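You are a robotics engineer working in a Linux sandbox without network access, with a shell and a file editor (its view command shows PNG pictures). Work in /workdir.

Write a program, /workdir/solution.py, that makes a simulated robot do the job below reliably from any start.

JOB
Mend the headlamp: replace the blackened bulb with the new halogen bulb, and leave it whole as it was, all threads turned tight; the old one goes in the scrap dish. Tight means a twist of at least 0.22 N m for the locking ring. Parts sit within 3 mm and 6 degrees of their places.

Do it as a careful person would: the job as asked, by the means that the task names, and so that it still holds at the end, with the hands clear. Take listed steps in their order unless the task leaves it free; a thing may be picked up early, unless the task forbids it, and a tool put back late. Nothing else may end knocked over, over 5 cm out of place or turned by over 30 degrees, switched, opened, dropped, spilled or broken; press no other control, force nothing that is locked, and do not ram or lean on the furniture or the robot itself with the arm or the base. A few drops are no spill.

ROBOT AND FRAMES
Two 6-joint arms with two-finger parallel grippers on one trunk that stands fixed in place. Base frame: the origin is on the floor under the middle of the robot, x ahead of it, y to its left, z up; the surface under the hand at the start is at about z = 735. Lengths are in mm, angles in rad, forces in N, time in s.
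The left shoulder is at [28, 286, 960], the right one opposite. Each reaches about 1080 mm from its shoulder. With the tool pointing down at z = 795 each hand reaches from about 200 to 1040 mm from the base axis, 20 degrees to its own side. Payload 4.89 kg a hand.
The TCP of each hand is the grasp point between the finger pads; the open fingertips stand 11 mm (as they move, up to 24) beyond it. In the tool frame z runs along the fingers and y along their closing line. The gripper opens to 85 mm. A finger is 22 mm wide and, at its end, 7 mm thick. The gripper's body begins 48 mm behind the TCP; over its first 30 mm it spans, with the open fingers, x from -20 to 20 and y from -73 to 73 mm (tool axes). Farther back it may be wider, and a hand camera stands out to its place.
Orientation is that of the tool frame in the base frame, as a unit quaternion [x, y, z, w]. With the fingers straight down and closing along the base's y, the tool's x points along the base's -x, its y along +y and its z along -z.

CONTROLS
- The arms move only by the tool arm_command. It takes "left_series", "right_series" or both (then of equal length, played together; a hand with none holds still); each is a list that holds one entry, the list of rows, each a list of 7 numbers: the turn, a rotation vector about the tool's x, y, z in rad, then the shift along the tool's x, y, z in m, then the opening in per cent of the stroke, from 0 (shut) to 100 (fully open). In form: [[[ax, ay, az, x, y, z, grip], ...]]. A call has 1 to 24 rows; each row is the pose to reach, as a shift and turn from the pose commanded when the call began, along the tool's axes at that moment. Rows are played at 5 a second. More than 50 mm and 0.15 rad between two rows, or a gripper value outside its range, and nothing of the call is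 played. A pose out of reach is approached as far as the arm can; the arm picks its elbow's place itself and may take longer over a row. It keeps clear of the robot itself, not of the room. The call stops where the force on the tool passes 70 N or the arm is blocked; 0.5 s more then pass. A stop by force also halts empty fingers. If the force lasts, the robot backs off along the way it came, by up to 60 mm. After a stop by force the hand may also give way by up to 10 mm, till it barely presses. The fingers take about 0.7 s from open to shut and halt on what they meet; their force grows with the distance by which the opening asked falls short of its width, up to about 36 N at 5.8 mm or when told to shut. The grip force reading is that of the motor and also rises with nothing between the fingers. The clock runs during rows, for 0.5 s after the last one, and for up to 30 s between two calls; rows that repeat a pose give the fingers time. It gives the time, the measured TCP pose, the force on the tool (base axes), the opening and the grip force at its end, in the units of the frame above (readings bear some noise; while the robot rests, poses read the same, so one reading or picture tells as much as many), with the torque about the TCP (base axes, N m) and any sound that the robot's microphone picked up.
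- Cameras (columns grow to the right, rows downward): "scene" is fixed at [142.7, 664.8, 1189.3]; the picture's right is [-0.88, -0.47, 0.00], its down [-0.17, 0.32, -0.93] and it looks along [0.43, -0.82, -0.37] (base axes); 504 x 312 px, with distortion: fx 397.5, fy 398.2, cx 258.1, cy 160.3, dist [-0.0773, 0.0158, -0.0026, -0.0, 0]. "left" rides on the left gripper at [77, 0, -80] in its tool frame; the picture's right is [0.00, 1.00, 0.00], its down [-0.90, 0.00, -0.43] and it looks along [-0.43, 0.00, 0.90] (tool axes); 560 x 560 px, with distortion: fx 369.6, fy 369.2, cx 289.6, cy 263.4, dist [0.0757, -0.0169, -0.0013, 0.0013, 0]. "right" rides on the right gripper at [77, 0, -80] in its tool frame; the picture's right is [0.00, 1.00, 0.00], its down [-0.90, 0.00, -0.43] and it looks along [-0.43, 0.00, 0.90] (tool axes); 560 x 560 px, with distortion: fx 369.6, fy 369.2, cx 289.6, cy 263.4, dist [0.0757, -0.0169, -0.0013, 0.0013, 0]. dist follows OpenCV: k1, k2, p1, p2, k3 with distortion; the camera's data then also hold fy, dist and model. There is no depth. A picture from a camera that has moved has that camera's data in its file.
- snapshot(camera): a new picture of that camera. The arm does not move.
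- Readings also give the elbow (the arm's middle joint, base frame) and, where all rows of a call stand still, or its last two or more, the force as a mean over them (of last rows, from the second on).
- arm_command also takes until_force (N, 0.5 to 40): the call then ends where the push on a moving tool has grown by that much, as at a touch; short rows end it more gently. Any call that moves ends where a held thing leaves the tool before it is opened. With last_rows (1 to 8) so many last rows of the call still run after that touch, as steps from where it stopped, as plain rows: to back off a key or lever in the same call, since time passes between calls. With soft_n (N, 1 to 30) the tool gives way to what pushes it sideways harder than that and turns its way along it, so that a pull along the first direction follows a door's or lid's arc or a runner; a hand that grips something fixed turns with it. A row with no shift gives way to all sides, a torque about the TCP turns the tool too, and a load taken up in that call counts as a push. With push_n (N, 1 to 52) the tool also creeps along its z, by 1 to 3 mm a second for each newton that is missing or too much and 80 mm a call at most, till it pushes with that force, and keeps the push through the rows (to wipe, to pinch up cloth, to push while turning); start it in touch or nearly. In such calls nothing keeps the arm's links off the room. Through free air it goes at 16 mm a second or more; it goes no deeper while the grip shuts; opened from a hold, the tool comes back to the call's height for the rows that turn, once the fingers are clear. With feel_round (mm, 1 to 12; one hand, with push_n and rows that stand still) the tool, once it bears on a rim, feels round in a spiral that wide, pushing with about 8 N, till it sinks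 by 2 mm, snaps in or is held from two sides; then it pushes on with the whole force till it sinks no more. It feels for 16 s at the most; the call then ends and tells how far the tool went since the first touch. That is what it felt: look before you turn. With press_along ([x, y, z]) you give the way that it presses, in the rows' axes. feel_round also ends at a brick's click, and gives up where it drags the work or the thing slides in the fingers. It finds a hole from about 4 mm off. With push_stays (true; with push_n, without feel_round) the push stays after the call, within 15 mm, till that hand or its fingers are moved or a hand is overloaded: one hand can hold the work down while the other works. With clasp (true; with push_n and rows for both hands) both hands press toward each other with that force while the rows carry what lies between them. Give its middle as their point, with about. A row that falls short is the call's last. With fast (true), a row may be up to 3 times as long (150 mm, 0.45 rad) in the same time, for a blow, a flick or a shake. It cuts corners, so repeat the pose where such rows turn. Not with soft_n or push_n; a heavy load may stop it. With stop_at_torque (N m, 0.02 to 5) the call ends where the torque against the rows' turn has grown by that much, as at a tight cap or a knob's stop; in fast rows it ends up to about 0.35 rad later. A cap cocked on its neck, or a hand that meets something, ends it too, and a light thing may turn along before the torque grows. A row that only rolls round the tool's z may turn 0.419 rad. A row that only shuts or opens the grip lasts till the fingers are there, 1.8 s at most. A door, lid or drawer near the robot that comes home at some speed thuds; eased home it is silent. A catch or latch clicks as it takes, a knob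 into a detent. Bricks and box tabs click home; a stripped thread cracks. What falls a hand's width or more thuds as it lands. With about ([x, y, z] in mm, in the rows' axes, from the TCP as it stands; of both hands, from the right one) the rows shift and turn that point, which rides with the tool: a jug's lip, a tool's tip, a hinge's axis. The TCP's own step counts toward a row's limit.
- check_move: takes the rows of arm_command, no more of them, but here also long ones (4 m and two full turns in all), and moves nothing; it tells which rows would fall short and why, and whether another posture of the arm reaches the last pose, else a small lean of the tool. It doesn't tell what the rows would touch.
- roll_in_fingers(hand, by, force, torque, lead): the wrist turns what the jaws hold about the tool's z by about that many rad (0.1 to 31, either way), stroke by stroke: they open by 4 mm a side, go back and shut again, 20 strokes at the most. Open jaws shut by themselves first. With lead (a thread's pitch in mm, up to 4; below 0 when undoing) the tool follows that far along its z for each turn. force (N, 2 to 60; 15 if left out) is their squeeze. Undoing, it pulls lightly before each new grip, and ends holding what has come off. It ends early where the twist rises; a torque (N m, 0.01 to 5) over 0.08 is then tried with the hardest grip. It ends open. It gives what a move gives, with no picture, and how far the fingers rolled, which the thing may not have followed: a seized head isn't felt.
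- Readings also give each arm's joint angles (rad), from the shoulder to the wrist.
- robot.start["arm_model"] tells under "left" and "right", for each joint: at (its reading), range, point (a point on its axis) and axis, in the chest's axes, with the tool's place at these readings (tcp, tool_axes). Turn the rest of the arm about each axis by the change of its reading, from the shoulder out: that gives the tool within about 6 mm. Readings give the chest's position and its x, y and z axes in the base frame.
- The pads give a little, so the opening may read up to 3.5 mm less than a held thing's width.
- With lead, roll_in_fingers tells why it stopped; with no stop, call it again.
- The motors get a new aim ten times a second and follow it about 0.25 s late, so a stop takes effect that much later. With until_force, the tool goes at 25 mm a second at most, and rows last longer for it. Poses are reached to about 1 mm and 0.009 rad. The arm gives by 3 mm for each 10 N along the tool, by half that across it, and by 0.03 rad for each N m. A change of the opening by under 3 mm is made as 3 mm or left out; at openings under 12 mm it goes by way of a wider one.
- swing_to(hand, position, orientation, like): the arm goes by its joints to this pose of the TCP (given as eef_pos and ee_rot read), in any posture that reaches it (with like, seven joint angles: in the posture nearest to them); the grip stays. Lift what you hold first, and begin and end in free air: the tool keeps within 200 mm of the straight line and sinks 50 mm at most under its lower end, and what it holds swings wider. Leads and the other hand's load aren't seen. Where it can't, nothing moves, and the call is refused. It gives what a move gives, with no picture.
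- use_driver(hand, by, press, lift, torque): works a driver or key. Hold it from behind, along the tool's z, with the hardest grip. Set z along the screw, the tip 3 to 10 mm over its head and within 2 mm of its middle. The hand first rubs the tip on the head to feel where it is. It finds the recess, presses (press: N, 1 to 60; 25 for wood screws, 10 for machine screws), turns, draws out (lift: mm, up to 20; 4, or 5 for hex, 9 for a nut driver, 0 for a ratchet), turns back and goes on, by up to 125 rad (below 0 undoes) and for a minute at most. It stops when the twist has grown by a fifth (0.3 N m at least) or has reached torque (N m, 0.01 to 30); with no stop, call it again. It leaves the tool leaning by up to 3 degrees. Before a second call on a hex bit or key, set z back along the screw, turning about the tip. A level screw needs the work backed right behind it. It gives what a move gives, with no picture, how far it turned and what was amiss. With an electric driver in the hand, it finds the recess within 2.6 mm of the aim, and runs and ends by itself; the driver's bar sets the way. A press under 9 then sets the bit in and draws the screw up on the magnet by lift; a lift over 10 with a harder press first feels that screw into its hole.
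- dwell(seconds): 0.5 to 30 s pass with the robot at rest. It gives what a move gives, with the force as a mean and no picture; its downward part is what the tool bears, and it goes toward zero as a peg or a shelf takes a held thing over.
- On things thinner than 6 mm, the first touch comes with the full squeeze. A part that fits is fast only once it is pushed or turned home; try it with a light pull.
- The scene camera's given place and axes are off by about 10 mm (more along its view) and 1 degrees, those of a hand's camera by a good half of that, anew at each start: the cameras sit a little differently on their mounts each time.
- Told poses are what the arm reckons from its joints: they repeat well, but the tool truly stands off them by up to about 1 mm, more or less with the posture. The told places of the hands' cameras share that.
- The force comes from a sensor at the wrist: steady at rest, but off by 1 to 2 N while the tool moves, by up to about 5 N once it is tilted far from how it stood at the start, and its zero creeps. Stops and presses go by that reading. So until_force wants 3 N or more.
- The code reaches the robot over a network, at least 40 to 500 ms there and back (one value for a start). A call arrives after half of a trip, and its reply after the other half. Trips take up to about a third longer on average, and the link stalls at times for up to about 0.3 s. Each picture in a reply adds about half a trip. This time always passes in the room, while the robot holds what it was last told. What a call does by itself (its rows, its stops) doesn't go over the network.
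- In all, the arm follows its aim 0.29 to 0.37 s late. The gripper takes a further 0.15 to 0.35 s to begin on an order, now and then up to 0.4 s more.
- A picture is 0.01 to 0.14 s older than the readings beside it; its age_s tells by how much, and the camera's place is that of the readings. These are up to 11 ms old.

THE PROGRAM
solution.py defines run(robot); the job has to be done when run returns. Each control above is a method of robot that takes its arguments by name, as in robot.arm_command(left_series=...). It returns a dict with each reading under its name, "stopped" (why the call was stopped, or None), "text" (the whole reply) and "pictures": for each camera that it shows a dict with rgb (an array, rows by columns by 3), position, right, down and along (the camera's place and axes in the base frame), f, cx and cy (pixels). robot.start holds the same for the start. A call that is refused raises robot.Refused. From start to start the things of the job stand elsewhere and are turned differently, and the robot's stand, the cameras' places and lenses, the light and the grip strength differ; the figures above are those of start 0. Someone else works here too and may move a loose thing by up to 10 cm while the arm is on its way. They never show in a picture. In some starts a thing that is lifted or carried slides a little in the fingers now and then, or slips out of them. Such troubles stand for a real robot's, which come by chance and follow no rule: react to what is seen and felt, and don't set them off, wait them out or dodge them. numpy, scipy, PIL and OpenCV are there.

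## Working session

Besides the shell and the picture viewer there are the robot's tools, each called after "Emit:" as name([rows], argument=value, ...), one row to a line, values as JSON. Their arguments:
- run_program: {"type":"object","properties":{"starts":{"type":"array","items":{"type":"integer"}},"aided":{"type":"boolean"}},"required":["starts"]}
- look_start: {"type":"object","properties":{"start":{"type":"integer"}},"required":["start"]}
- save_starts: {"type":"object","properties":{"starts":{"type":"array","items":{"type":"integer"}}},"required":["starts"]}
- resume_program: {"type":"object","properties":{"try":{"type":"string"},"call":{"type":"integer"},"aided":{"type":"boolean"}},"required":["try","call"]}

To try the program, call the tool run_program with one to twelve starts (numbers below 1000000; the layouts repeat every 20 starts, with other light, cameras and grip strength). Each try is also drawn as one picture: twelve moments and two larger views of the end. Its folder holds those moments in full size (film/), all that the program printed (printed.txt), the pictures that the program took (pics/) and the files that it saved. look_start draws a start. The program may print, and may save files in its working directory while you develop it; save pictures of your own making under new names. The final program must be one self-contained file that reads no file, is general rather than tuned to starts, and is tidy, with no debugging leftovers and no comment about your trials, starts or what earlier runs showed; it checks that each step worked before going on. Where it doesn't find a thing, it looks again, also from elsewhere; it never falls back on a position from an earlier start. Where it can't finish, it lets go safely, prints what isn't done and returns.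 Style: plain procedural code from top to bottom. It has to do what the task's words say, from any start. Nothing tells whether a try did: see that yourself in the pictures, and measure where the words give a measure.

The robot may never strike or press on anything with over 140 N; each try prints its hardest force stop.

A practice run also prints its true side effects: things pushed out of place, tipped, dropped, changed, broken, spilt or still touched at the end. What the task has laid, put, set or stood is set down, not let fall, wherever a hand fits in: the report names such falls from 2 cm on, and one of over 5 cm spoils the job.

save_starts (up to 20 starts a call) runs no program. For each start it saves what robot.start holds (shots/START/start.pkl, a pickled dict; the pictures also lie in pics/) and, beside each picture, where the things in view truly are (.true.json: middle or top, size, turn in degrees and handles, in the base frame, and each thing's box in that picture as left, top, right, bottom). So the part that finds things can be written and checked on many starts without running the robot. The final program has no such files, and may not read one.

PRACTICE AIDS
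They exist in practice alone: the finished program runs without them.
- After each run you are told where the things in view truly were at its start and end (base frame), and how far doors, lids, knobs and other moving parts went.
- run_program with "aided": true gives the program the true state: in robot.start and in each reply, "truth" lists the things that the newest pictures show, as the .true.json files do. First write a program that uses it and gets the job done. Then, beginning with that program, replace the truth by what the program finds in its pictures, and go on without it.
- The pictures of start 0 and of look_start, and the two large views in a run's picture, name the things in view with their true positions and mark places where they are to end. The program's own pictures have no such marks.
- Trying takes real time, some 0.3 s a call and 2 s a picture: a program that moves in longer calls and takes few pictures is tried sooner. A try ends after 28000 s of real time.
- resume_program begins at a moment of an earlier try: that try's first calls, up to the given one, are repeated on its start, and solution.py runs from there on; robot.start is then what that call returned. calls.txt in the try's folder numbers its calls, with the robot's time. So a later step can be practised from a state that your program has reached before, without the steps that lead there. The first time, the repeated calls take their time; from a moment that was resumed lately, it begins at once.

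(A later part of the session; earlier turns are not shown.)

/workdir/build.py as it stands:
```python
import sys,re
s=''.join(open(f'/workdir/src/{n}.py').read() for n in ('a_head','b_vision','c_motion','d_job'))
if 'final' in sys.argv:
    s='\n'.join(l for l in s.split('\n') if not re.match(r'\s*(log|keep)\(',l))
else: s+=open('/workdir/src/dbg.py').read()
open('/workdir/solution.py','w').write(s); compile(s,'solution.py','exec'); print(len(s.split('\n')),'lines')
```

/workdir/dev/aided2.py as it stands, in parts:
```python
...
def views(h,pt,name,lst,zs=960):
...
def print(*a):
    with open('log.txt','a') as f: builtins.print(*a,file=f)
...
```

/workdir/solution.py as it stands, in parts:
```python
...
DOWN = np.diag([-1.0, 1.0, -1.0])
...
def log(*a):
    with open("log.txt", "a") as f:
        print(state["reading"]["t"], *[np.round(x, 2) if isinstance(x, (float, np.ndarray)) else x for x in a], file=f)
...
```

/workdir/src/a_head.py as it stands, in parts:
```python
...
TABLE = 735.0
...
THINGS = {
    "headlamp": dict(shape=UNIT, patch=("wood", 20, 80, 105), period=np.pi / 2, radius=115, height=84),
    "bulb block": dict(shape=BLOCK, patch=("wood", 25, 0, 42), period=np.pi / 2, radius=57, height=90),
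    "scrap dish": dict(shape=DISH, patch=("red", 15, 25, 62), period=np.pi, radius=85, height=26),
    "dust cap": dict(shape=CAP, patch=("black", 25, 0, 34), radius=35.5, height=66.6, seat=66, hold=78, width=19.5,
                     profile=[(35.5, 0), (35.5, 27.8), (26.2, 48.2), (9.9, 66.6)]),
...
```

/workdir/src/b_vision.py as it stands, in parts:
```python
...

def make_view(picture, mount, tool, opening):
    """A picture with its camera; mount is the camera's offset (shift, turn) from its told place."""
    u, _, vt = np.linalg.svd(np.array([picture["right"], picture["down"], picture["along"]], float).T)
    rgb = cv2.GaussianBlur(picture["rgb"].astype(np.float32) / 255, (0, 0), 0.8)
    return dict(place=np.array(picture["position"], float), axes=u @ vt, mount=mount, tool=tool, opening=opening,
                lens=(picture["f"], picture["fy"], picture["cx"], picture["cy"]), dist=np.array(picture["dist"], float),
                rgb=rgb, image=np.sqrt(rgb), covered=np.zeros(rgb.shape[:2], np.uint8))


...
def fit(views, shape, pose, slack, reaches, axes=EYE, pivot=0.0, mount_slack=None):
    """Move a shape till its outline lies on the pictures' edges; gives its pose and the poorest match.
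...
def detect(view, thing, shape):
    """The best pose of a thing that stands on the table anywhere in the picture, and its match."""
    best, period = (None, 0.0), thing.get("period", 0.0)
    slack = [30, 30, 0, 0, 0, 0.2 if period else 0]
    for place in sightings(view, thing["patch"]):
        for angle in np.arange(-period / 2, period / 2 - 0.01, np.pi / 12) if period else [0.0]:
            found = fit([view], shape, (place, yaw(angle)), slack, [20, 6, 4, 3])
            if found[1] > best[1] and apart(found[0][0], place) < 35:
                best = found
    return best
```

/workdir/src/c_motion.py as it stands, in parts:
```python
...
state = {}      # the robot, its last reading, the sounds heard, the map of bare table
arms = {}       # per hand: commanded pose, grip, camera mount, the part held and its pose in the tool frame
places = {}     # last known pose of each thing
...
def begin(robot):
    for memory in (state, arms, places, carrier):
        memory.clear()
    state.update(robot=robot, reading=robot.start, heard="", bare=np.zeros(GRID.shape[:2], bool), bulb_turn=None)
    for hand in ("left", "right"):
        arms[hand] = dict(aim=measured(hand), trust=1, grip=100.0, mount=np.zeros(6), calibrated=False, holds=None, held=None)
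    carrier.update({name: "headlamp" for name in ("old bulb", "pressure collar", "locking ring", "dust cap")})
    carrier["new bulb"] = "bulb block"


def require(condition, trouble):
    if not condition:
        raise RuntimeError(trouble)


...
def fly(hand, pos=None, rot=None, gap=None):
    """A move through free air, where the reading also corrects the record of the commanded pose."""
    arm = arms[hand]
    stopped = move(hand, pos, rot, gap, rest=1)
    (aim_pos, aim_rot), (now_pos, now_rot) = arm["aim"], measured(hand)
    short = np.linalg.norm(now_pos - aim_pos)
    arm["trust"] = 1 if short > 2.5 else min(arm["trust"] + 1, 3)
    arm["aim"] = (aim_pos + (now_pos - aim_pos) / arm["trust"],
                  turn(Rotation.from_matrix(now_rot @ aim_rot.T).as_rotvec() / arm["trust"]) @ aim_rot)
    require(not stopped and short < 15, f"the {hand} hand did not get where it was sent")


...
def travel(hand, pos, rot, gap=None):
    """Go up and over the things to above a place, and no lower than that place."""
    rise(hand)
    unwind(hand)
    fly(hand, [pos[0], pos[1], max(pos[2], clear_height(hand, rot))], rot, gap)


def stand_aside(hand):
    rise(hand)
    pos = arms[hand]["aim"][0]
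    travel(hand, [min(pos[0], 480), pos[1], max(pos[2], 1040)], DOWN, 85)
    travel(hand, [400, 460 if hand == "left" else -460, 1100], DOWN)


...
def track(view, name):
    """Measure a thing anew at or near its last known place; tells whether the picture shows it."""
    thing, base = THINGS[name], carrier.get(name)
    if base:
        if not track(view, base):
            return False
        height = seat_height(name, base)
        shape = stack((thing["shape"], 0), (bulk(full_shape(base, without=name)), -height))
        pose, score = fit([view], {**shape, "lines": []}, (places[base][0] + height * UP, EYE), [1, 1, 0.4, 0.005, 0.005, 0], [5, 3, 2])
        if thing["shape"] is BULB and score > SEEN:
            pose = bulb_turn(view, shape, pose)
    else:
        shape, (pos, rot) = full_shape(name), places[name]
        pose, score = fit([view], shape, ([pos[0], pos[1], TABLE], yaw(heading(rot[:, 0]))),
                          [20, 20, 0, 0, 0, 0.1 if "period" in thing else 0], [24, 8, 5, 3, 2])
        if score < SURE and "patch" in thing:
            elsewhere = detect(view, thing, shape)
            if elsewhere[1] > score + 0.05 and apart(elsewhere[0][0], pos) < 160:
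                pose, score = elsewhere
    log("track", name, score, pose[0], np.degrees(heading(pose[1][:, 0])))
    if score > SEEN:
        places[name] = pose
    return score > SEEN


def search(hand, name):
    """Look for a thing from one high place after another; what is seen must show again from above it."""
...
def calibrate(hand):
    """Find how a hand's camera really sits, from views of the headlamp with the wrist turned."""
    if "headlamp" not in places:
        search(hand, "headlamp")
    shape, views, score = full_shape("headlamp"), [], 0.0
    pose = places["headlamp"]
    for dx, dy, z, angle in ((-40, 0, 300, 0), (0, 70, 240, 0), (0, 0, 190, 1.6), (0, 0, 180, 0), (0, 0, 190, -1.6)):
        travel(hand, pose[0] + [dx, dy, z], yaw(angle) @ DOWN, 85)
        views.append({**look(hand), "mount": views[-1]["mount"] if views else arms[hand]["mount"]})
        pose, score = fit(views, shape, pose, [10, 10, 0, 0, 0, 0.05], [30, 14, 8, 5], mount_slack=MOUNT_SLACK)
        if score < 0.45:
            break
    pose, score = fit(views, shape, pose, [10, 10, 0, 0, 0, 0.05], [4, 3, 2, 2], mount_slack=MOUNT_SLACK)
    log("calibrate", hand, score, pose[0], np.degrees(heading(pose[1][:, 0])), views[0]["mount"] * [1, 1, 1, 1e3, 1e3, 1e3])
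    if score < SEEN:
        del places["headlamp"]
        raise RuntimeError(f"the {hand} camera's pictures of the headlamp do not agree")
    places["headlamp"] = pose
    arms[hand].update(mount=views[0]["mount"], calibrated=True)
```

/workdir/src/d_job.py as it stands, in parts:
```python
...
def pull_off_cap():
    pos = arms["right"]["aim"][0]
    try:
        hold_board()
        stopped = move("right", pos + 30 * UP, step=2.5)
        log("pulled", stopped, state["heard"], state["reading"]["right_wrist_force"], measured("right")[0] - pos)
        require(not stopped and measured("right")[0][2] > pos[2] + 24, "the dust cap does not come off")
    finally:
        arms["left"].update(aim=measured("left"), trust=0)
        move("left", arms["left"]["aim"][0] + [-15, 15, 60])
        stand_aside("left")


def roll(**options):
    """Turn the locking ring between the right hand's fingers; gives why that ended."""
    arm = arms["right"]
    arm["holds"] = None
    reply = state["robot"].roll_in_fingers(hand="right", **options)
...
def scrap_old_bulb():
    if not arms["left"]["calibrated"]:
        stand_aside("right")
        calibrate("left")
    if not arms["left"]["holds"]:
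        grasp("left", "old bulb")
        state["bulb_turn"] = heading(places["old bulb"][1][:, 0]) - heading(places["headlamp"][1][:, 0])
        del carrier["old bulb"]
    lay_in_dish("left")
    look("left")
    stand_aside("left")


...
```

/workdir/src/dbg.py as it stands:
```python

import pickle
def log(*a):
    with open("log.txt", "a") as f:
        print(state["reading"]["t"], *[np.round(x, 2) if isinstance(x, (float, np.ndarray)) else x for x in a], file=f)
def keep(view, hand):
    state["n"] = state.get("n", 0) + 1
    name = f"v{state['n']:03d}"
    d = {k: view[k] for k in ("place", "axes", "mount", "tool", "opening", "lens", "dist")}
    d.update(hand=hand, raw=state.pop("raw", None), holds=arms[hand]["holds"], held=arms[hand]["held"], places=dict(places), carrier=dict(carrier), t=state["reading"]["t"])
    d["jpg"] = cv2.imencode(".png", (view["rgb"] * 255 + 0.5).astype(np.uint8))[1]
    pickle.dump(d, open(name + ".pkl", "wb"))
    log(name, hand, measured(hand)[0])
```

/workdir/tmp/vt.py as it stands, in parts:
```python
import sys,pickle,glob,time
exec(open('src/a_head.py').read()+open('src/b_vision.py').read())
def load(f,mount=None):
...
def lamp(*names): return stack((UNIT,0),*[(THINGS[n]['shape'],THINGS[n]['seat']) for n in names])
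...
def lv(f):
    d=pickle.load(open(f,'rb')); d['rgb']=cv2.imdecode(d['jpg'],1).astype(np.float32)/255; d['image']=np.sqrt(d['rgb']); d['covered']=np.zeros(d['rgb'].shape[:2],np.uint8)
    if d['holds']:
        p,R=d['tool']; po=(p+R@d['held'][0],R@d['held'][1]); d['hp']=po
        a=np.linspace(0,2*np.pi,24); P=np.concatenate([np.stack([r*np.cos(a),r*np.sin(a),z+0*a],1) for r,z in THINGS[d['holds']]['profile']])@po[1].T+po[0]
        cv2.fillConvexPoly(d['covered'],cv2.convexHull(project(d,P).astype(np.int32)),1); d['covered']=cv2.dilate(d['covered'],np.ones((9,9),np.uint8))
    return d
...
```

View /workdir/tmp/o.png

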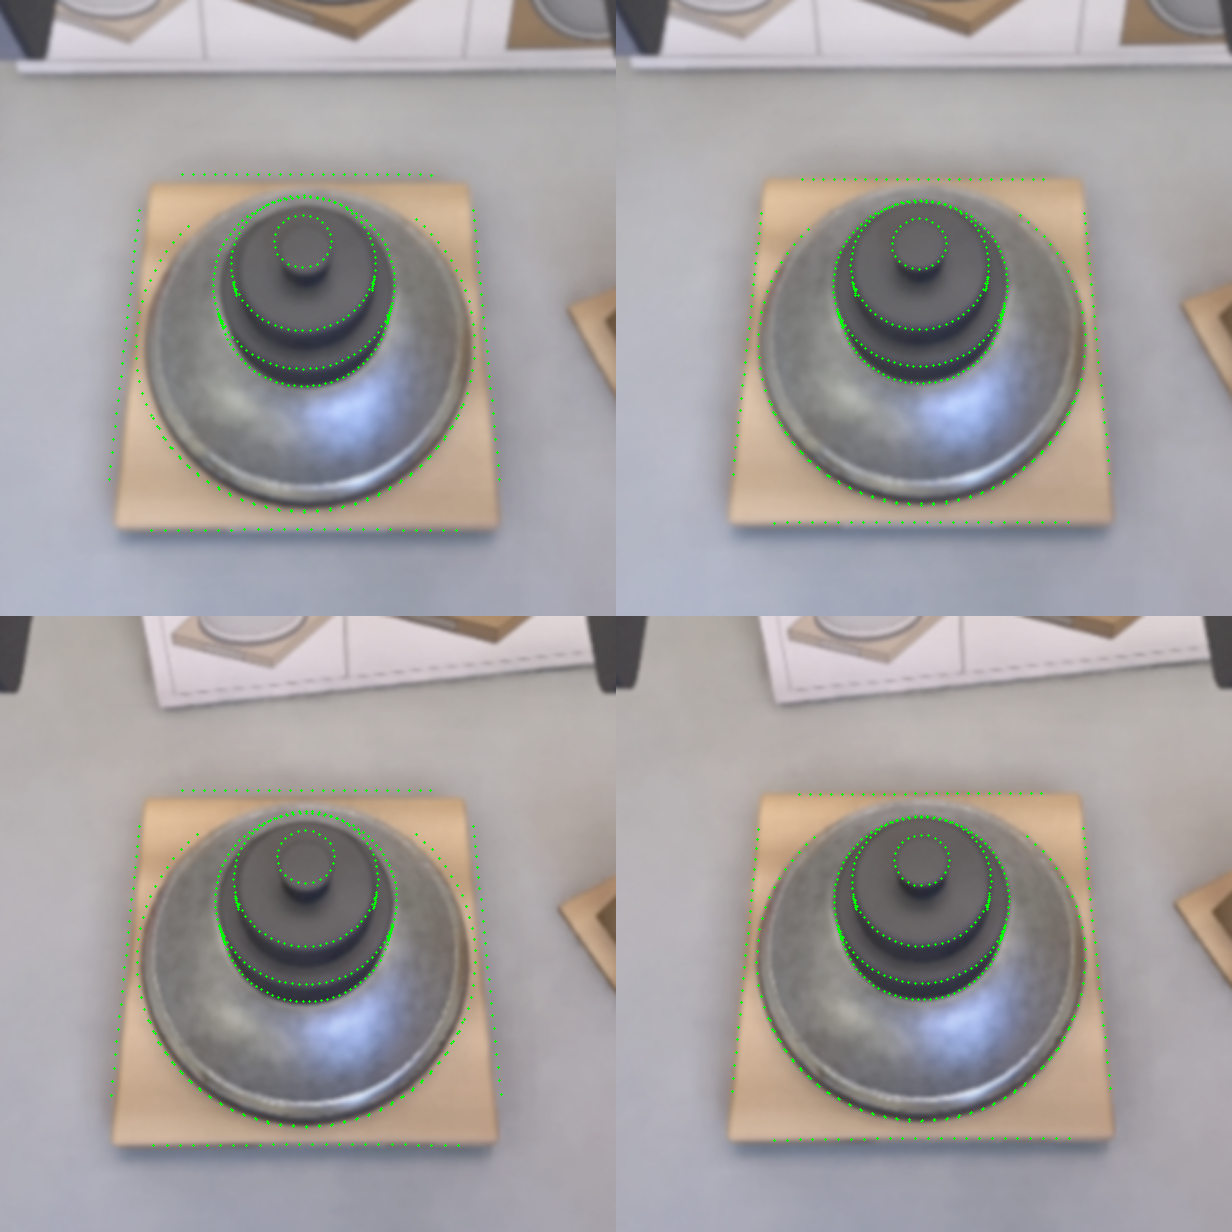

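```bash
cd /workdir && cat tmp/sum.py; python3 tmp/sum.py 'runs/020_*' | head -150
```

```text
import sys,re,glob,numpy as np
def nums(s): return [float(x) for x in re.findall(r'-?\d+\.?\d*(?:e-?\d+)?',s)]
for d in sorted(sum([glob.glob(a) for a in sys.argv[1:]],[]),key=lambda s:(s.split('_start')[0],int(s.split('start')[1]))):
    L=open(d+'/log.txt').read().split('\n'); out=[]; lo={}; last={}
    for l in L:
        w=l.split(' ',1)
        if len(w)<2: continue
        t,r=w
        if r.startswith('TROUBLE'): out.append(f'\n    !! {t} {r[8:]}\n   ')
        elif r.startswith('felt'): out.append('FELT '+r[5:].split(']')[0]+']')
        elif r.startswith('touch'):
            n=nums(r); nm=r.split('[')[0].split()[-1]
            if abs(n[2])>1.2: out.append(f'touch {nm} {n[2]}')
        elif r.startswith('press'): out.append('P'+r.split()[1]+('s' if 'snap' in r else ''))
        elif r.startswith('roll'):
            m=re.match(r'roll (.*?) (-?[\d.]+) \[',r); out.append(f"R{float(m[2]):.1f}{'' if m[1]=='None' else ':'+m[1][:14]}")
        elif r.startswith('pulled'): out.append('pop' if 'pop' in r else 'nopop')
        elif r.startswith(('track','in hand','calibrate')):
            m=re.match(r'(track|in hand|calibrate) (\D+) ([\d.]+) \[(.*?)\](.*)',r); k=m[1][0]+':'+m[2].split()[-1]; q=float(m[3]); lo[k]=min(lo.get(k,1),q); n=nums(m[4])
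            if m[1]=='in hand':
                a=nums(m[5])
                if abs(n[0])>2 or abs(n[2]-18)>2.5 or abs(a[0])>2: out.append(f'HAND {t} {m[2]} q{q} {n} {a[0]}')
            if m[1]=='track' and m[2] in('headlamp','bulb block','scrap dish') and q>.57:
                if m[2] in last and np.hypot(n[0]-last[m[2]][0],n[1]-last[m[2]][1])>(16 if m[2]=='scrap dish' or float(t)<60 else 3): out.append(f'MOVED {t} {m[2]} {last[m[2]][:2]}->{n[:2]}')
                last[m[2]]=n
    print(d[5:],' '.join(out),'| low:',' '.join(f'{k}={v}' for k,v in lo.items() if v<0.68))
020_start16 pop R-14.0 R-4.7:it has come of touch bulb -5.08 R15.7:the twist at t P18 P30s | low: i:ring=0.66 i:bulb=0.63
020_start17 pop R-14.0 R-1.9:it has come of HAND 329.6 pressure collar q0.72 [-0.27, -0.01, 1.79, 1.0] -0.06 R15.8:the twist at t HAND 453.2 dust cap q0.75 [0.1, -0.01, 1.703, 1.0] -0.24 touch cap 1.67 P18 P30s | low: t:headlamp=0.65 i:ring=0.63
020_start18 pop R-14.0 R-4.7:it has come of touch bulb -2.29 R15.7:the twist at t P18 P30s | low: i:ring=0.66 i:bulb=0.66
020_start19 
    !! 43.3 find the things the headlamp is nowhere to be seen
    
    !! 90.0 find the things the headlamp is nowhere to be seen
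    
    !! 137.8 find the things the headlamp is nowhere to be seen
    | low: t:headlamp=0.45
020_start101 pop R-14.0 R-4.9:it has come of touch bulb -1.47 R15.8:the twist at t touch cap 1.4 P18 P30s | low: i:bulb=0.64
020_start102 pop R-14.0 R-4.9:it has come of HAND 343.1 old bulb q0.81 [0.33, -0.01, 1.763, 1.0] -0.09 touch bulb -1.61 R15.8:the twist at t HAND 572.0 dust cap q0.79 [0.02, -0.06, 2.049, 1.0] -0.16 P18 P30s | low: t:headlamp=0.57 t:dish=0.56 i:ring=0.64 i:bulb=0.56
020_start103 pop R-14.0 R-4.9:it has come of HAND 217.4 locking ring q0.73 [-1.22, 0.0, -0.01, 2.008, 1.0] -0.25 touch bulb -1.24 R15.8:the twist at t P18 P30s | low: i:ring=0.67 i:bulb=0.64
020_start105 pop R-14.0 R-4.9:it has come of touch bulb -1.24 
    !! 340.8 fit the pressure collar the pressure collar has moved
    HAND 383.2 locking ring q0.64 [-0.01, -0.02, 1.85, 1.0] 0.06 R15.7:the twist at t HAND 483.8 dust cap q0.75 [0.01, -0.2, 1.84, 1.0] 0.37 HAND 486.5 dust cap q0.67 [0.01, 0.03, 1.84, 1.0] 0.36 touch cap 1.6 P18 P30s | low: i:cap=0.67 i:ring=0.64 i:bulb=0.61
020_start107 
    !! 41.8 find the things the headlamp is nowhere to be seen
    
    !! 87.6 find the things the headlamp is nowhere to be seen
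    
    !! 133.1 find the things the headlamp is nowhere to be seen
    | low: t:headlamp=0.5
020_start109 pop R-14.0 R-4.9:it has come of touch ring 7.2 FELT locking ring [1.08 0.16 0.4 ] R15.8:the twist at t touch cap 1.4 P18 P30s | low: i:ring=0.64 i:bulb=0.62
020_start110 MOVED 60.9 headlamp [517.89, 17.14]->[515.21, 15.24] pop R-14.0 R-4.9:it has come of touch bulb -1.68 HAND 421.5 locking ring q0.66 [0.15, -0.01, 1.8, 1.0] 0.02 R15.9:the twist at t touch cap 1.28 P18s | low: i:ring=0.64 i:bulb=0.61
020_start111 pop R-14.0 R-4.9:it has come of touch bulb -4.41 R15.9:the twist at t touch cap 1.6 P18s | low: i:ring=0.66 i:bulb=0.65
```

```bash
cd /workdir && grep -v "^[0-9.]* v[0-9]" runs/020_start105/log.txt | cut -c1-170
```

```text
0.0 ===== find the things
6.1 search headlamp 0.77 [513.35 -36.27 735.  ]
9.8 track headlamp 0.7 [515.03 -35.68 735.  ] -0.42
24.4 calibrate right 0.84 [515.01 -34.95 735.  ] -0.02 [ 1.00e-02 -2.52e+00 -5.18e+00 -1.11e+01  2.78e+00 -9.10e-01]
35.7 search scrap dish 0.68 [587.37 244.25 735.  ]
38.6 track scrap dish 0.82 [587.82 252.69 735.  ] 2.66
45.2 search bulb block 0.64 [ 512.96 -275.65  735.  ]
48.0 track bulb block 0.78 [ 514.05 -275.73  735.  ] -7.42
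48.0 ===== take off the dust cap
50.7 track headlamp 0.86 [515.13 -34.69 735.  ] 0.01
50.7 track dust cap 0.81 [515.11 -34.72 801.03] 0.0
52.2 track headlamp 0.86 [514.85 -35.04 735.  ] -0.16
52.2 track dust cap 0.8 [514.86 -35.06 800.94] -0.0
58.2 grasp dust cap 19.6 [-0.46 -0.24 -0.14] [-1.4, 1.0, 0.3]
66.6 touch None [-0.42  0.29  0.21] [1.5, -0.7, 2.1] stopped in row 7 (left hand): the force on the tool changed by as much as was asked; the commanded pose now lies on t
72.0 pulled None                              pop [-0.1, 0.2, -0.8] [ 0.24  0.06 30.36]
84.5 in hand dust cap 0.76 [-0.49  0.05 17.86] [ 0.18 -0.  ]
92.1 touch dust cap [-0.17  0.35 -0.16] [0.1, 0.7, 0.9] stopped in row 7 (right hand): the force on the tool changed by as much as was asked; the commanded pose now lies 
95.5 track dust cap 0.81 [ 407.49 -179.96  735.  ] -0.0
95.5 ===== unscrew the locking ring
97.8 track headlamp 0.82 [515.03 -34.95 735.  ] 0.08
97.8 track locking ring 0.78 [514.92 -35.01 807.08] -0.0
99.3 track headlamp 0.8 [515.   -34.93 735.  ] -0.08
99.3 track locking ring 0.72 [514.95 -34.99 807.1 ] -0.0
105.1 grasp locking ring 44.9 [ 0.45  0.09 -0.1 ] [-1.5, -1.1, 2.1]
177.1 roll None -14.0 [515.2 -35.1 854.4] 66.8 [-0.01, 0.01, -0.01] None
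198.1 roll it has come off its thread and is still held -4.89 [516.1 -34.8 860.9] 44.9 [-0.03, -0.05, -0.02] None
206.0 in hand locking ring 0.69 [-1.08 -0.13 18.83] [1.78 0.67]
213.5 touch locking ring [0.1  0.19 1.05] [-0.4, -0.1, 0.3] stopped in row 6 (right hand): the force on the tool changed by as much as was asked; the commanded pose now l
216.9 track locking ring 0.85 [471.64 140.22 735.  ] 0.11
216.9 ===== take off the pressure collar
219.1 track headlamp 0.84 [514.99 -34.95 735.  ] -0.14
219.1 track pressure collar 0.84 [515.12 -34.93 817.  ] 0.0
220.7 track headlamp 0.82 [515.09 -34.84 735.  ] -0.09
220.7 track pressure collar 0.84 [515.29 -34.84 817.05] -0.0
225.9 grasp pressure collar 32.4 [0.11 0.34 0.45] [-0.2, 0.2, 0.6]
229.2 in hand pressure collar 0.83 [-0.53  0.02 18.45] [ 0.2  -0.21]
236.9 touch pressure collar [0.47 0.16 0.35] [-0.5, 0.7, 0.3] stopped in row 7 (right hand): the force on the tool changed by as much as was asked; the commanded pose now
240.7 track pressure collar 0.83 [351.    43.63 735.  ] 0.57
240.7 ===== put the old bulb in the scrap dish
266.8 calibrate left 0.83 [515.05 -35.07 735.  ] 0.02 [ -1.72   3.43 -14.74   3.07   2.92  -7.48]
270.8 track headlamp 0.83 [515.12 -34.97 735.  ] -0.02
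270.8 track old bulb 0.84 [515.42 -35.05 763.06] 1.81
272.8 track headlamp 0.81 [514.99 -35.22 735.  ] 0.03
272.8 track old bulb 0.83 [515.26 -35.3  763.07] 1.76
279.3 grasp old bulb 23.1 [-0.16  0.4  -0.17] [-0.1, 0.0, 0.4]
283.2 in hand old bulb 0.75 [-0.37  0.25 17.83] [-0.15 -0.12]
283.2 track scrap dish 0.86 [588.1  248.08 735.  ] 3.29
290.1 in hand old bulb 0.7 [-0.05 -0.04 17.83] [-0.17 -0.12]
290.1 track scrap dish 0.89 [587.17 249.55 735.  ] 3.69
295.7 touch old bulb [ 0.72  0.16 -1.24] [1.6, -0.2, 1.6] stopped in row 7 (left hand): the force on the tool changed by as much as was asked; the commanded pose now lies
309.4 ===== fit the new bulb
312.0 track bulb block 0.75 [ 513.89 -275.46  735.  ] -7.46
312.0 track new bulb 0.75 [ 513.99 -275.54  744.65] -7.91
313.9 track bulb block 0.76 [ 513.8  -275.53  735.  ] -7.47
313.9 track new bulb 0.74 [ 513.88 -275.62  744.69] -7.63
319.7 grasp new bulb 23.1 [-0.18  0.02  0.01] [-0.3, 0.4, 0.4]
323.7 in hand new bulb 0.62 [-0.4  -0.14 18.01] [0.04 0.01]
323.7 track headlamp 0.85 [514.96 -35.16 735.  ] 0.02
327.2 in hand new bulb 0.61 [-0.45  0.07 18.01] [0.   0.01]
327.2 track headlamp 0.77 [514.98 -34.91 735.  ] -0.06
331.2 touch new bulb [ 0.45 -0.05 -0.01] [-0.3, 0.9, 0.7] stopped in row 7 (right hand): the force on the tool changed by as much as was asked; the commanded pose now lie
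336.4 track headlamp 0.8 [514.99 -34.91 735.  ] -0.11
336.4 track new bulb 0.81 [515.03 -35.02 763.06] 3.41
336.4 ===== fit the pressure collar
339.2 track pressure collar 0.81 [351.06  43.78 735.  ] 0.57
340.8 track pressure collar 0.9 [362.14  99.45 735.  ] 0.0
340.8 TROUBLE fit the pressure collar the pressure collar has moved
346.8 track pressure collar 0.8 [361.91  98.37 735.  ] 0.0
348.4 track pressure collar 0.87 [362.15  98.43 735.  ] 0.0
354.4 grasp pressure collar 32.4 [-0.05 -0.33 -0.3 ] [-0.1, 0.3, 0.1]
358.4 in hand pressure collar 0.73 [ 0.07  0.04 17.7 ] [-0.01 -0.11]
358.4 track headlamp 0.78 [514.75 -35.01 735.  ] -0.11
360.5 in hand pressure collar 0.73 [ 0.06  0.16 17.7 ] [ 0.03 -0.11]
360.5 track headlamp 0.78 [515.   -34.95 735.  ] -0.12
364.2 touch pressure collar [-0.17  0.67 -0.1 ] [0.1, 0.7, 1.2] stopped in row 7 (right hand): the force on the tool changed by as much as was asked; the commanded pose n
369.4 track headlamp 0.84 [514.72 -34.78 735.  ] -0.09
369.4 track pressure collar 0.84 [514.6  -34.65 817.01] 0.0
369.4 ===== screw the locking ring tight
371.8 track locking ring 0.85 [471.71 140.33 735.  ] 0.11
373.4 track locking ring 0.83 [471.95 140.2  735.  ] 0.11
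379.4 grasp locking ring 44.5 [0.15 0.2  0.5 ] [0.0, 0.4, 0.1]
383.2 in hand locking ring 0.64 [-1.00e-02 -2.00e-02  1.85e+01] [ 0.06 -0.  ]
383.2 track headlamp 0.85 [514.78 -34.86 735.  ] -0.06
385.4 in hand locking ring 0.64 [ 0.33 -0.02 17.2 ] [0.01 0.24]
385.4 track headlamp 0.87 [514.93 -34.82 735.  ] -0.06
388.9 touch locking ring [0.04 0.07 1.1 ] [0.0, 0.3, 0.1] stopped in row 6 (right hand): the force on the tool changed by as much as was asked; the commanded pose now lie
465.6 roll the twist at the wrist rose to the torque asked for 15.74 [514.8 -35.3 850.5] 66.0 [-0.02, -0.04, 0.01] None
470.2 track headlamp 0.83 [515.21 -34.83 735.  ] -0.15
470.2 track locking ring 0.81 [515.14 -34.91 807.15] -0.0
470.2 ===== press on the dust cap
472.5 track dust cap 0.8 [ 407.48 -179.95  735.  ] -0.0
474.0 track dust cap 0.83 [ 407.69 -179.72  735.  ] -0.0
480.0 grasp dust cap 19.6 [-0.19  0.12  0.4 ] [0.3, 0.6, 0.2]
483.8 in hand dust cap 0.75 [ 1.00e-02 -2.00e-01  1.84e+01] [ 0.37 -0.1 ]
483.8 track headlamp 0.9 [515.06 -35.1  735.  ] -0.12
486.5 in hand dust cap 0.67 [1.00e-02 3.00e-02 1.84e+01] [ 0.36 -0.11]
486.5 track headlamp 0.98 [514.79 -34.85 735.  ] -0.06
490.1 touch dust cap [0.28 0.44 1.6 ] [-0.5, 0.1, 0.3] stopped in row 6 (right hand): the force on the tool changed by as much as was asked; the commanded pose now lies o
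492.2 press 18 [515.3 -34.2 880.7] None
494.4 press 30 [515.  -34.6 879.4] snap
500.1 track headlamp 0.86 [515.15 -34.69 735.  ] -0.14
500.1 track dust cap 0.78 [515.15 -34.72 800.93] -0.0
```

```bash
cd /workdir && cp -r src src_020 && python3 - <<'E'
import re
def sub(f,a,b):
    s=open(f).read(); assert s.count(a)==1,(f,a,s.count(a)); open(f,'w').write(s.replace(a,b))
sub('src/b_vision.py','''def make_view(picture, mount, tool, opening):
    """A picture with its camera; mount is the camera's offset (shift, turn) from its told place."""''','''def make_view(picture, mount, tool, opening):
    """A picture with its camera; mount is the camera's offset (shift, turn) from its told place.

    Till the mount has been measured, heights in the picture are in doubt.
    """''')
sub('src/b_vision.py','''                rgb=rgb, image=np.sqrt(rgb), covered''','''                doubt=0 if mount.any() else 15, rgb=rgb, image=np.sqrt(rgb), covered''')
sub('src/b_vision.py','slack = [30, 30, 0, 0, 0, 0.2 if period else 0]','slack = [30, 30, view["doubt"], 0, 0, 0.2 if period else 0]')
sub('src/c_motion.py','[20, 20, 0, 0, 0, 0.1 if "period" in thing else 0]','[20, 20, view["doubt"], 0, 0, 0.1 if "period" in thing else 0]')
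sub('src/c_motion.py','''    pose = places["headlamp"]
    for dx''','''    pose = np.r_[places["headlamp"][0][:2], TABLE], places["headlamp"][1]
    for dx''')
sub('src/c_motion.py','''    arms[hand].update(mount=views[0]["mount"], calibrated=True)''','''    arms[hand]["mount"] = views[0]["mount"]''')
sub('src/c_motion.py','mount=np.zeros(6), calibrated=False, holds','mount=np.zeros(6), holds')
sub('src/d_job.py','''    if not arms["left"]["calibrated"]:
        stand_aside("right")
        calibrate("left")
    if not arms["left"]["holds"]:''','''    stand_aside("right")
    if not arms["left"]["holds"]:''')
sub('src/d_job.py','''    stand_aside("left")
    calibrate("right")
    stand_aside("right")
    search("left", "scrap dish")
    stand_aside("left")
    search("right", "bulb block")
''','''    for hand, other, name in (("left", "right", "scrap dish"), ("right", "left", "bulb block")):
        stand_aside(other)
        calibrate(hand)
        search(hand, name)
''')
sub('src/dbg.py','"lens", "dist")','"lens", "dist", "doubt")')
E
cat > tmp/t2.py <<'E'
exec(open('tmp/vt.py').read())
sh=lamp('old bulb','pressure collar','locking ring','dust cap')
for d in ('19','107','111','16','102','110'):
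  out=[]
  for dz in (0,-12,12):
    for n in (1,2):
        v=lv(f'runs/020_start{d}/v00{n}.pkl'); v['mount']=np.array([0,0,dz,0,0,0.]); v['doubt']=15
        po,sc=detect(v,THINGS['headlamp'],sh)
        if n==2: po,sc=fit([v],sh,(np.r_[p1[0][:2],735],p1[1]),[20,20,15,0,0,0.1],[24,8,5,3,2])
        p1=po
        out.append(f'{sc:.2f} z{po[0][2]:.0f}')
  print(d,out)
E
python3 tmp/t2.py
```

```text
19 ['0.89 z721', '0.86 z722', '0.89 z731', '0.86 z732', '0.89 z710', '0.85 z712']
107 ['0.90 z724', '0.90 z724', '0.91 z734', '0.90 z734', '0.91 z714', '0.90 z713']
111 ['0.90 z728', '0.89 z728', '0.90 z738', '0.89 z739', '0.88 z720', '0.89 z718']
16 ['0.93 z736', '0.92 z737', '0.91 z745', '0.91 z747', '0.92 z726', '0.92 z726']
102 ['0.88 z725', '0.88 z726', '0.88 z736', '0.88 z737', '0.88 z715', '0.88 z715']
110 ['0.89 z737', '0.90 z737', '0.89 z748', '0.90 z748', '0.89 z726', '0.90 z727']
```

```bash
cd /workdir && python3 build.py && python3 - <<'E'
s=open('tmp/sum.py').read()
s=s.replace("r'-?\\d+\\.?\\d*(?:e-?\\d+)?'","r'-?\\d+\\.?\\d*(?:e[-+]?\\d+)?'")
open('tmp/sum.py','w').write(s)
E
grep -n "def nums" tmp/sum.py
```

```text
983 lines
2:def nums(s): return [float(x) for x in re.findall(r'-?\d+\.?\d*(?:e[-+]?\d+)?',s)]
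```

Emit:
run_program(starts=[19,107,200,201,202,203,204,205,206,208,212,213])

```text
start 19: the program ran to its end; ended at 506 s after 211 calls; force stops 0; side effects: none; picture: runs/021_start19/film.png
truly, at the start (base frame, mm): 
truly, at the end (base frame, mm): headlamp unit middle [515.0, 15.0, 777.0], turned -90.0 degrees; pressure collar middle [515.0, 15.0, 826.0], turned -23.0 degrees; rubber dust cap middle [515.0, 15.0, 835.0], turned -90.0 degrees; blackened bulb middle [616.0, 270.0, 755.0], turned 21.0 degrees; scrap dish top [617.0, 285.0, 739.0], turned -82.0 degrees
Trying to fit the pressure collar: the fingers missed the pressure collar.
The headlamp is mended.

start 107: the program ran to its end; ended at 90 s after 52 calls; force stops 0; side effects: none; picture: runs/021_start107/film.png
truly, at the start (base frame, mm): headlamp unit middle [515.0, 15.0, 777.0], turned -90.0 degrees; halogen bulb middle [527.0, -168.0, 785.0], turned -62.0 degrees; rubber dust cap middle [515.0, 15.0, 835.0], turned -90.0 degrees; scrap dish top [614.0, 299.0, 739.0], turned -84.0 degrees; teal work t-shirt middle [804.0, 446.0, 778.0], its own corners (two of the hem, then the upper outer ends) [[679.0, 445.0, 744.0], [827.0, 459.0, 742.0], [713.0, 332.0, 737.0], [722.0, 507.0, 736.0]], the middle of its top edge [941.0, 415.0, 742.0], 14% lying open; scrap dish middle [614.0, 299.0, 748.0], turned -84.0 degrees; bulb block middle [527.0, -169.0, 764.0], turned -62.0 degrees; headlamp leaflet middle [786.0, -99.0, 868.0], turned -83.0 degrees
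truly, at the end (base frame, mm): headlamp unit middle [515.0, 15.0, 777.0], turned -90.0 degrees; halogen bulb middle [527.0, -168.0, 785.0], turned -62.0 degrees; rubber dust cap middle [515.0, 15.0, 835.0], turned -90.0 degrees; scrap dish top [614.0, 299.0, 739.0], turned -84.0 degrees
Trying to find the things: the left hand did not get where it was sent.
Trying to find the things: the left hand did not get where it was sent.
Trying to find the things: the left hand did not get where it was sent.
Not done: find the things; take off the dust cap; unscrew the locking ring; take off the pressure collar; put the old bulb in the scrap dish; fit the new bulb; fit the pressure collar; screw the locking ring tight; press on the dust cap.

start 200: the program ran to its end; ended at 94 s after 52 calls; force stops 0; side effects: none; picture: runs/021_start200/film.png
truly, at the start (base frame, mm): headlamp unit middle [515.0, -85.0, 777.0], turned -90.0 degrees; halogen bulb middle [521.0, -263.0, 785.0], turned -105.0 degrees; rubber dust cap middle [515.0, -85.0, 835.0], turned -90.0 degrees; scrap dish top [589.0, 203.0, 739.0], turned -88.0 degrees; scrap dish middle [589.0, 203.0, 748.0], turned -88.0 degrees; bulb block middle [520.0, -264.0, 764.0], turned -105.0 degrees; headlamp leaflet middle [790.0, -104.0, 868.0], turned -95.0 degrees; teal work t-shirt middle [804.0, 346.0, 778.0], its own corners (two of the hem, then the upper outer ends) [[679.0, 345.0, 744.0], [827.0, 359.0, 742.0], [713.0, 232.0, 737.0], [722.0, 407.0, 736.0]], the middle of its top edge [941.0, 315.0, 742.0], 14% lying open
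truly, at the end (base frame, mm): headlamp unit middle [515.0, -85.0, 777.0], turned -90.0 degrees; halogen bulb middle [521.0, -263.0, 785.0], turned -105.0 degrees; rubber dust cap middle [515.0, -85.0, 835.0], turned -90.0 degrees; scrap dish top [589.0, 203.0, 739.0], turned -88.0 degrees; bulb block middle [520.0, -264.0, 764.0], turned -105.0 degrees; scrap dish middle [589.0, 203.0, 748.0], turned -88.0 degrees
Trying to find the things: the left hand did not get where it was sent.
Trying to find the things: the left hand did not get where it was sent.
Trying to find the things: the left hand did not get where it was sent.
Not done: find the things; take off the dust cap; unscrew the locking ring; take off the pressure collar; put the old bulb in the scrap dish; fit the new bulb; fit the pressure collar; screw the locking ring tight; press on the dust cap.

start 201: the program ran to its end; ended at 628 s after 214 calls; force stops 0; side effects: none; picture: runs/021_start201/film.png
truly, at the start (base frame, mm): headlamp unit middle [565.0, 15.0, 777.0], turned -90.0 degrees; halogen bulb middle [639.0, -236.0, 785.0], turned -87.0 degrees; rubber dust cap middle [565.0, 15.0, 835.0], turned -90.0 degrees; scrap dish top [665.0, 292.0, 739.0], turned -71.0 degrees; bulb block middle [639.0, -237.0, 764.0], turned -87.0 degrees; scrap dish middle [665.0, 292.0, 748.0], turned -71.0 degrees; headlamp leaflet middle [876.0, -24.0, 868.0], turned -87.0 degrees; teal work t-shirt middle [854.0, 446.0, 778.0], its own corners (two of the hem, then the upper outer ends) [[729.0, 445.0, 744.0], [877.0, 459.0, 742.0], [763.0, 332.0, 737.0], [772.0, 507.0, 736.0]], the middle of its top edge [991.0, 415.0, 742.0], 14% lying open
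truly, at the end (base frame, mm): headlamp unit middle [565.0, 15.0, 777.0], turned -90.0 degrees; rubber dust cap middle [565.0, 15.0, 835.0], turned -86.0 degrees; blackened bulb middle [668.0, 280.0, 756.0], turned 32.0 degrees; scrap dish top [665.0, 292.0, 739.0], turned -71.0 degrees
Trying to find the things: the left hand did not get where it was sent.
The headlamp is mended.

start 202: the program ran to its end; ended at 94 s after 52 calls; force stops 0; side effects: none; picture: runs/021_start202/film.png
truly, at the start (base frame, mm): headlamp unit middle [515.0, 15.0, 777.0], turned -90.0 degrees; halogen bulb middle [545.0, -187.0, 785.0], turned -72.0 degrees; rubber dust cap middle [515.0, 15.0, 835.0], turned -90.0 degrees; scrap dish top [582.0, 280.0, 739.0], turned -90.0 degrees; scrap dish middle [582.0, 280.0, 748.0], turned -90.0 degrees; bulb block middle [544.0, -188.0, 764.0], turned -72.0 degrees; headlamp leaflet middle [827.0, 16.0, 868.0], turned -98.0 degrees
truly, at the end (base frame, mm): headlamp unit middle [515.0, 15.0, 777.0], turned -90.0 degrees; halogen bulb middle [545.0, -187.0, 785.0], turned -72.0 degrees; rubber dust cap middle [515.0, 15.0, 835.0], turned -90.0 degrees; scrap dish top [582.0, 280.0, 739.0], turned -90.0 degrees
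Trying to find the things: the left hand did not get where it was sent.
Trying to find the things: the left hand did not get where it was sent.
Trying to find the things: the left hand did not get where it was sent.
Not done: find the things; take off the dust cap; unscrew the locking ring; take off the pressure collar; put the old bulb in the scrap dish; fit the new bulb; fit the pressure collar; screw the locking ring tight; press on the dust cap.

start 203: the program ran to its end; ended at 552 s after 199 calls; force stops 0; side effects: none; picture: runs/021_start203/film.png
truly, at the start (base frame, mm): headlamp unit middle [415.0, -85.0, 777.0], turned -90.0 degrees; halogen bulb middle [414.0, -277.0, 785.0], turned -126.0 degrees; rubber dust cap middle [415.0, -85.0, 835.0], turned -90.0 degrees; scrap dish top [529.0, 183.0, 739.0], turned -77.0 degrees; scrap dish middle [529.0, 183.0, 748.0], turned -77.0 degrees; teal work t-shirt middle [704.0, 346.0, 778.0], its own corners (two of the hem, then the upper outer ends) [[579.0, 345.0, 744.0], [727.0, 359.0, 742.0], [613.0, 232.0, 737.0], [622.0, 407.0, 736.0]], the middle of its top edge [841.0, 315.0, 742.0], 14% lying open; headlamp leaflet middle [717.0, -164.0, 868.0], turned -94.0 degrees; bulb block middle [413.0, -277.0, 764.0], turned -126.0 degrees
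truly, at the end (base frame, mm): headlamp unit middle [415.0, -85.0, 777.0], turned -90.0 degrees; pressure collar middle [414.0, -85.0, 826.0], turned -90.0 degrees; rubber dust cap middle [415.0, -85.0, 835.0], turned -90.0 degrees; blackened bulb middle [530.0, 171.0, 755.0], turned 24.0 degrees; scrap dish top [529.0, 183.0, 739.0], turned -77.0 degrees; bulb block middle [413.0, -277.0, 764.0], turned -126.0 degrees
The headlamp is mended.

start 204: the program ran to its end; ended at 91 s after 52 calls; force stops 0; side effects: none; picture: runs/021_start204/film.png
truly, at the start (base frame, mm): 
truly, at the end (base frame, mm): 
Trying to find the things: the left hand did not get where it was sent.
Trying to find the things: the left hand did not get where it was sent.
Trying to find the things: the left hand did not get where it was sent.
Not done: find the things; take off the dust cap; unscrew the locking ring; take off the pressure collar; put the old bulb in the scrap dish; fit the new bulb; fit the pressure collar; screw the locking ring tight; press on the dust cap.

start 205: the program ran to its end; ended at 522 s after 216 calls; force stops 0; side effects: none; picture: runs/021_start205/film.png
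truly, at the start (base frame, mm): headlamp unit middle [515.0, -35.0, 777.0], turned -90.0 degrees; halogen bulb middle [514.0, -275.0, 785.0], turned -97.0 degrees; rubber dust cap middle [515.0, -35.0, 835.0], turned -90.0 degrees; scrap dish top [588.0, 247.0, 739.0], turned -87.0 degrees; bulb block middle [513.0, -276.0, 764.0], turned -97.0 degrees; scrap dish middle [588.0, 247.0, 748.0], turned -87.0 degrees; teal work t-shirt middle [804.0, 396.0, 778.0], its own corners (two of the hem, then the upper outer ends) [[679.0, 395.0, 744.0], [827.0, 409.0, 742.0], [713.0, 282.0, 737.0], [722.0, 457.0, 736.0]], the middle of its top edge [941.0, 365.0, 742.0], 14% lying open; headlamp leaflet middle [806.0, -58.0, 868.0], turned -95.0 degrees
truly, at the end (base frame, mm): headlamp unit middle [515.0, -35.0, 777.0], turned -90.0 degrees; rubber dust cap middle [515.0, -35.0, 835.0], turned -91.0 degrees; blackened bulb middle [585.0, 234.0, 755.0], turned 22.0 degrees; scrap dish top [588.0, 247.0, 739.0], turned -87.0 degrees; bulb block middle [513.0, -276.0, 764.0], turned -97.0 degrees
Trying to find the things: the left hand did not get where it was sent.
The headlamp is mended.

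start 206: the program ran to its end; ended at 89 s after 52 calls; force stops 0; side effects: none; picture: runs/021_start206/film.png
truly, at the start (base frame, mm): 
truly, at the end (base frame, mm): 
Trying to find the things: the left hand did not get where it was sent.
Trying to find the things: the left hand did not get where it was sent.
Trying to find the things: the left hand did not get where it was sent.
Not done: find the things; take off the dust cap; unscrew the locking ring; take off the pressure collar; put the old bulb in the scrap dish; fit the new bulb; fit the pressure collar; screw the locking ring tight; press on the dust cap.

start 208: the program ran to its end; ended at 517 s after 199 calls; force stops 0; side effects: none; picture: runs/021_start208/film.png
truly, at the start (base frame, mm): headlamp unit middle [415.0, -85.0, 777.0], turned -90.0 degrees; halogen bulb middle [449.0, -277.0, 785.0], turned -103.0 degrees; rubber dust cap middle [415.0, -85.0, 835.0], turned -90.0 degrees; scrap dish top [486.0, 186.0, 739.0], turned -84.0 degrees; headlamp leaflet middle [668.0, -43.0, 868.0], turned -92.0 degrees; scrap dish middle [486.0, 186.0, 748.0], turned -84.0 degrees; bulb block middle [448.0, -278.0, 764.0], turned -103.0 degrees; teal work t-shirt middle [703.0, 346.0, 778.0], its own corners (two of the hem, then the upper outer ends) [[579.0, 346.0, 744.0], [727.0, 359.0, 742.0], [613.0, 232.0, 737.0], [622.0, 407.0, 736.0]], the middle of its top edge [841.0, 315.0, 742.0], 14% lying open
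truly, at the end (base frame, mm): headlamp unit middle [415.0, -85.0, 777.0], turned -90.0 degrees; rubber dust cap middle [415.0, -85.0, 835.0], turned -90.0 degrees; blackened bulb middle [476.0, 169.0, 755.0], turned 7.0 degrees; scrap dish top [486.0, 186.0, 739.0], turned -84.0 degrees; bulb block middle [448.0, -278.0, 764.0], turned -103.0 degrees
The headlamp is mended.

start 212: the program ran to its end; ended at 507 s after 198 calls; force stops 0; side effects: none; picture: runs/021_start212/film.png
truly, at the start (base frame, mm): headlamp unit middle [415.0, -35.0, 777.0], turned -90.0 degrees; halogen bulb middle [464.0, -279.0, 785.0], turned -56.0 degrees; rubber dust cap middle [415.0, -35.0, 835.0], turned -90.0 degrees; scrap dish top [489.0, 243.0, 739.0], turned -94.0 degrees; headlamp leaflet middle [715.0, -75.0, 868.0], turned -94.0 degrees; teal work t-shirt middle [704.0, 396.0, 778.0], its own corners (two of the hem, then the upper outer ends) [[579.0, 395.0, 744.0], [727.0, 409.0, 742.0], [613.0, 282.0, 737.0], [622.0, 457.0, 736.0]], the middle of its top edge [841.0, 365.0, 742.0], 14% lying open; scrap dish middle [489.0, 243.0, 748.0], turned -94.0 degrees; bulb block middle [464.0, -280.0, 764.0], turned -56.0 degrees
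truly, at the end (base frame, mm): headlamp unit middle [415.0, -35.0, 777.0], turned -91.0 degrees; pressure collar middle [414.0, -35.0, 826.0], turned -91.0 degrees; rubber dust cap middle [415.0, -35.0, 835.0], turned -90.0 degrees; blackened bulb middle [484.0, 233.0, 754.0], turned 13.0 degrees; scrap dish top [489.0, 243.0, 739.0], turned -94.0 degrees; bulb block middle [464.0, -280.0, 764.0], turned -56.0 degrees; scrap dish middle [489.0, 243.0, 748.0], turned -94.0 degrees; teal work t-shirt middle [704.0, 396.0, 778.0], its own corners (two of the hem, then the upper outer ends) [[579.0, 395.0, 744.0], [727.0, 409.0, 742.0], [613.0, 282.0, 737.0], [622.0, 457.0, 736.0]], the middle of its top edge [841.0, 365.0, 742.0], 14% lying open
The headlamp is mended.

start 213: the program ran to its end; ended at 87 s after 52 calls; force stops 0; side effects: none; picture: runs/021_start213/film.png
truly, at the start (base frame, mm): 
truly, at the end (base frame, mm): 
Trying to find the things: the left hand did not get where it was sent.
Trying to find the things: the left hand did not get where it was sent.
Trying to find the things: the left hand did not get where it was sent.
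Not done: find the things; take off the dust cap; unscrew the locking ring; take off the pressure collar; put the old bulb in the scrap dish; fit the new bulb; fit the pressure collar; screw the locking ring tight; press on the dust cap.
```

```bash
cd /workdir && head -22 runs/021_start107/log.txt; sed -n 10,30p runs/021_start107/calls.txt | cut -c1-420; ls runs/021_start107
```

```text
0.0 ===== find the things
6.3 v001 left [ 399.5  130.  1150.3]
6.3 search headlamp 0.9 [519.78   9.22 736.23]
10.3 v002 left [ 490.     9.8 1050.2]
10.3 track headlamp 0.91 [516.95  10.19 736.34] 0.71
11.7 v003 left [ 477.1   10.5 1035.1]
13.5 v004 left [517.2  82.  974.7]
17.1 v005 left [515.9  10.  925.2]
24.7 v006 left [515.6  14.7 914.6]
28.2 v007 left [515.5  14.5 925.4]
28.2 calibrate left 0.84 [515.1   14.11 735.  ] 0.06 [ 3.03 -0.22  2.53  6.39  0.83 11.92]
32.3 TROUBLE find the things the left hand did not get where it was sent
39.0 v008 left [ 475.6   14.8 1034.8]
40.8 v009 left [516.6  84.7 974.8]
44.4 v010 left [516.2  13.7 925.2]
52.0 v011 left [515.7  14.4 914.7]
55.5 v012 left [515.2  14.9 925.1]
55.5 calibrate left 0.8 [515.14  14.24 735.  ] -0.09 [ 2.87  0.2   2.67  8.2   1.42 14.23]
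59.6 TROUBLE find the things the left hand did not get where it was sent
66.3 v013 left [ 474.8   14.9 1033.7]
68.1 v014 left [516.9  85.5 975.1]
71.7 v015 left [516.9  14.2 924.9]
10 13.6 s snapshot
11 17.1 s arm_command
12 17.2 s snapshot
13 19.8 s arm_command
14 24.7 s arm_command
15 24.8 s snapshot
16 28.2 s arm_command
17 28.3 s snapshot
18 32.3 s arm_command
19 33.6 s arm_command
20 34.9 s arm_command
21 36.0 s arm_command
22 37.1 s arm_command
23 39.0 s arm_command
24 39.1 s snapshot
25 40.8 s arm_command
26 40.9 s snapshot
27 44.4 s arm_command
28 44.5 s snapshot
29 47.1 s arm_command
30 52.0 s arm_command
calls.txt
film
film.png
log.txt
pics
printed.txt
solution.py
v001.pkl
v002.pkl
v003.pkl
v004.pkl
v005.pkl
v006.pkl
v007.pkl
v008.pkl
v009.pkl
v010.pkl
v011.pkl
v012.pkl
v013.pkl
v014.pkl
v015.pkl
v016.pkl
v017.pkl
```

```bash
cd /workdir && python3 - <<'E'
s=open('src/c_motion.py').read()
s=s.replace('''    require(not stopped and short < 15,''','''    log("fly", hand, stopped, short, aim_pos, now_pos, state["reading"][hand + "_joint angles"], state["reading"]["text"][:700]) if stopped or short > 2.5 else None
    require(not stopped and short < 15,''')
open('src/c_motion.py','w').write(s)
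E
python3 build.py && cat >> solution.py <<'E'

def run(robot):
    begin(robot)
    print(robot.start["left_joint angles"], robot.start["left_eef_pos"])
    try: travel("left",[400,130,1150],DOWN)
    except RuntimeError as e: print(e)
    print(state["reading"]["text"][:900])
E
```

```text
984 lines
```

Emit:
resume_program(try="021_start107", call=17)

```text
start 107: the program ran to its end; ended at 32 s after 1 calls; force stops 0; side effects: none; picture: runs/022_start107/film.png
truly, at the start (base frame, mm): headlamp unit middle [515.0, 15.0, 777.0], turned -90.0 degrees; halogen bulb middle [527.0, -168.0, 785.0], turned -62.0 degrees; rubber dust cap middle [515.0, 15.0, 835.0], turned -90.0 degrees; scrap dish top [614.0, 299.0, 739.0], turned -84.0 degrees; teal work t-shirt middle [804.0, 446.0, 778.0], its own corners (two of the hem, then the upper outer ends) [[679.0, 445.0, 744.0], [827.0, 459.0, 742.0], [713.0, 332.0, 737.0], [722.0, 507.0, 736.0]], the middle of its top edge [941.0, 415.0, 742.0], 14% lying open; scrap dish middle [614.0, 299.0, 748.0], turned -84.0 degrees; bulb block middle [527.0, -169.0, 764.0], turned -62.0 degrees; headlamp leaflet middle [786.0, -99.0, 868.0], turned -83.0 degrees
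truly, at the end (base frame, mm): headlamp unit middle [515.0, 15.0, 777.0], turned -90.0 degrees; halogen bulb middle [527.0, -168.0, 785.0], turned -62.0 degrees; rubber dust cap middle [515.0, 15.0, 835.0], turned -90.0 degrees; scrap dish top [614.0, 299.0, 739.0], turned -84.0 degrees
[0.506, 0.365, 0.0, 1.71, 2.075, 1.573, -1.234] [515.2, 14.5, 925.3]
t: 31.9
left_eef_pos: [401.0, 131.7, 1149.3]
left_ee_rot: [0.001, 1.0, -0.001, 0.001]
left_wrist_force: [-1.1, -0.2, -0.5]
left_ft_torque: [0.03, -0.15, -0.02]
left_opening: 85.1
left_gripper_force: 0.1
left_joint angles: [0.396, -0.155, 0.0, 1.698, 1.543, 1.569, 0.394]
left_elbow: [-3.9, 439.1, 1380.0]
right_eef_pos: [399.6, -459.5, 1100.2]
right_ee_rot: [0.0, 1.0, 0.001, 0.0]
right_wrist_force: [0.5, -0.1, -0.1]
right_ft_torque: [0.03, 0.07, -0.01]
right_opening: 85.1
right_gripper_force: 0.2
right_joint angles: [-0.518, -0.429, 0.0, 2.011, 1.58, 1.571, -0.518]
right_elbow: [-90.0, -326.0, 1346.1]
left joints allow a turn about the tool's z of: [3.316, -2.618]
chest position: [-0.0, -0.1, 960.0]
chest axes: [[1.0, 0.0, 0.0], [0.0, 1.0, 0.0], [0.0, 0.0, 1.0]]
```

```bash
cd /workdir && python3 build.py
```

```text
984 lines
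```

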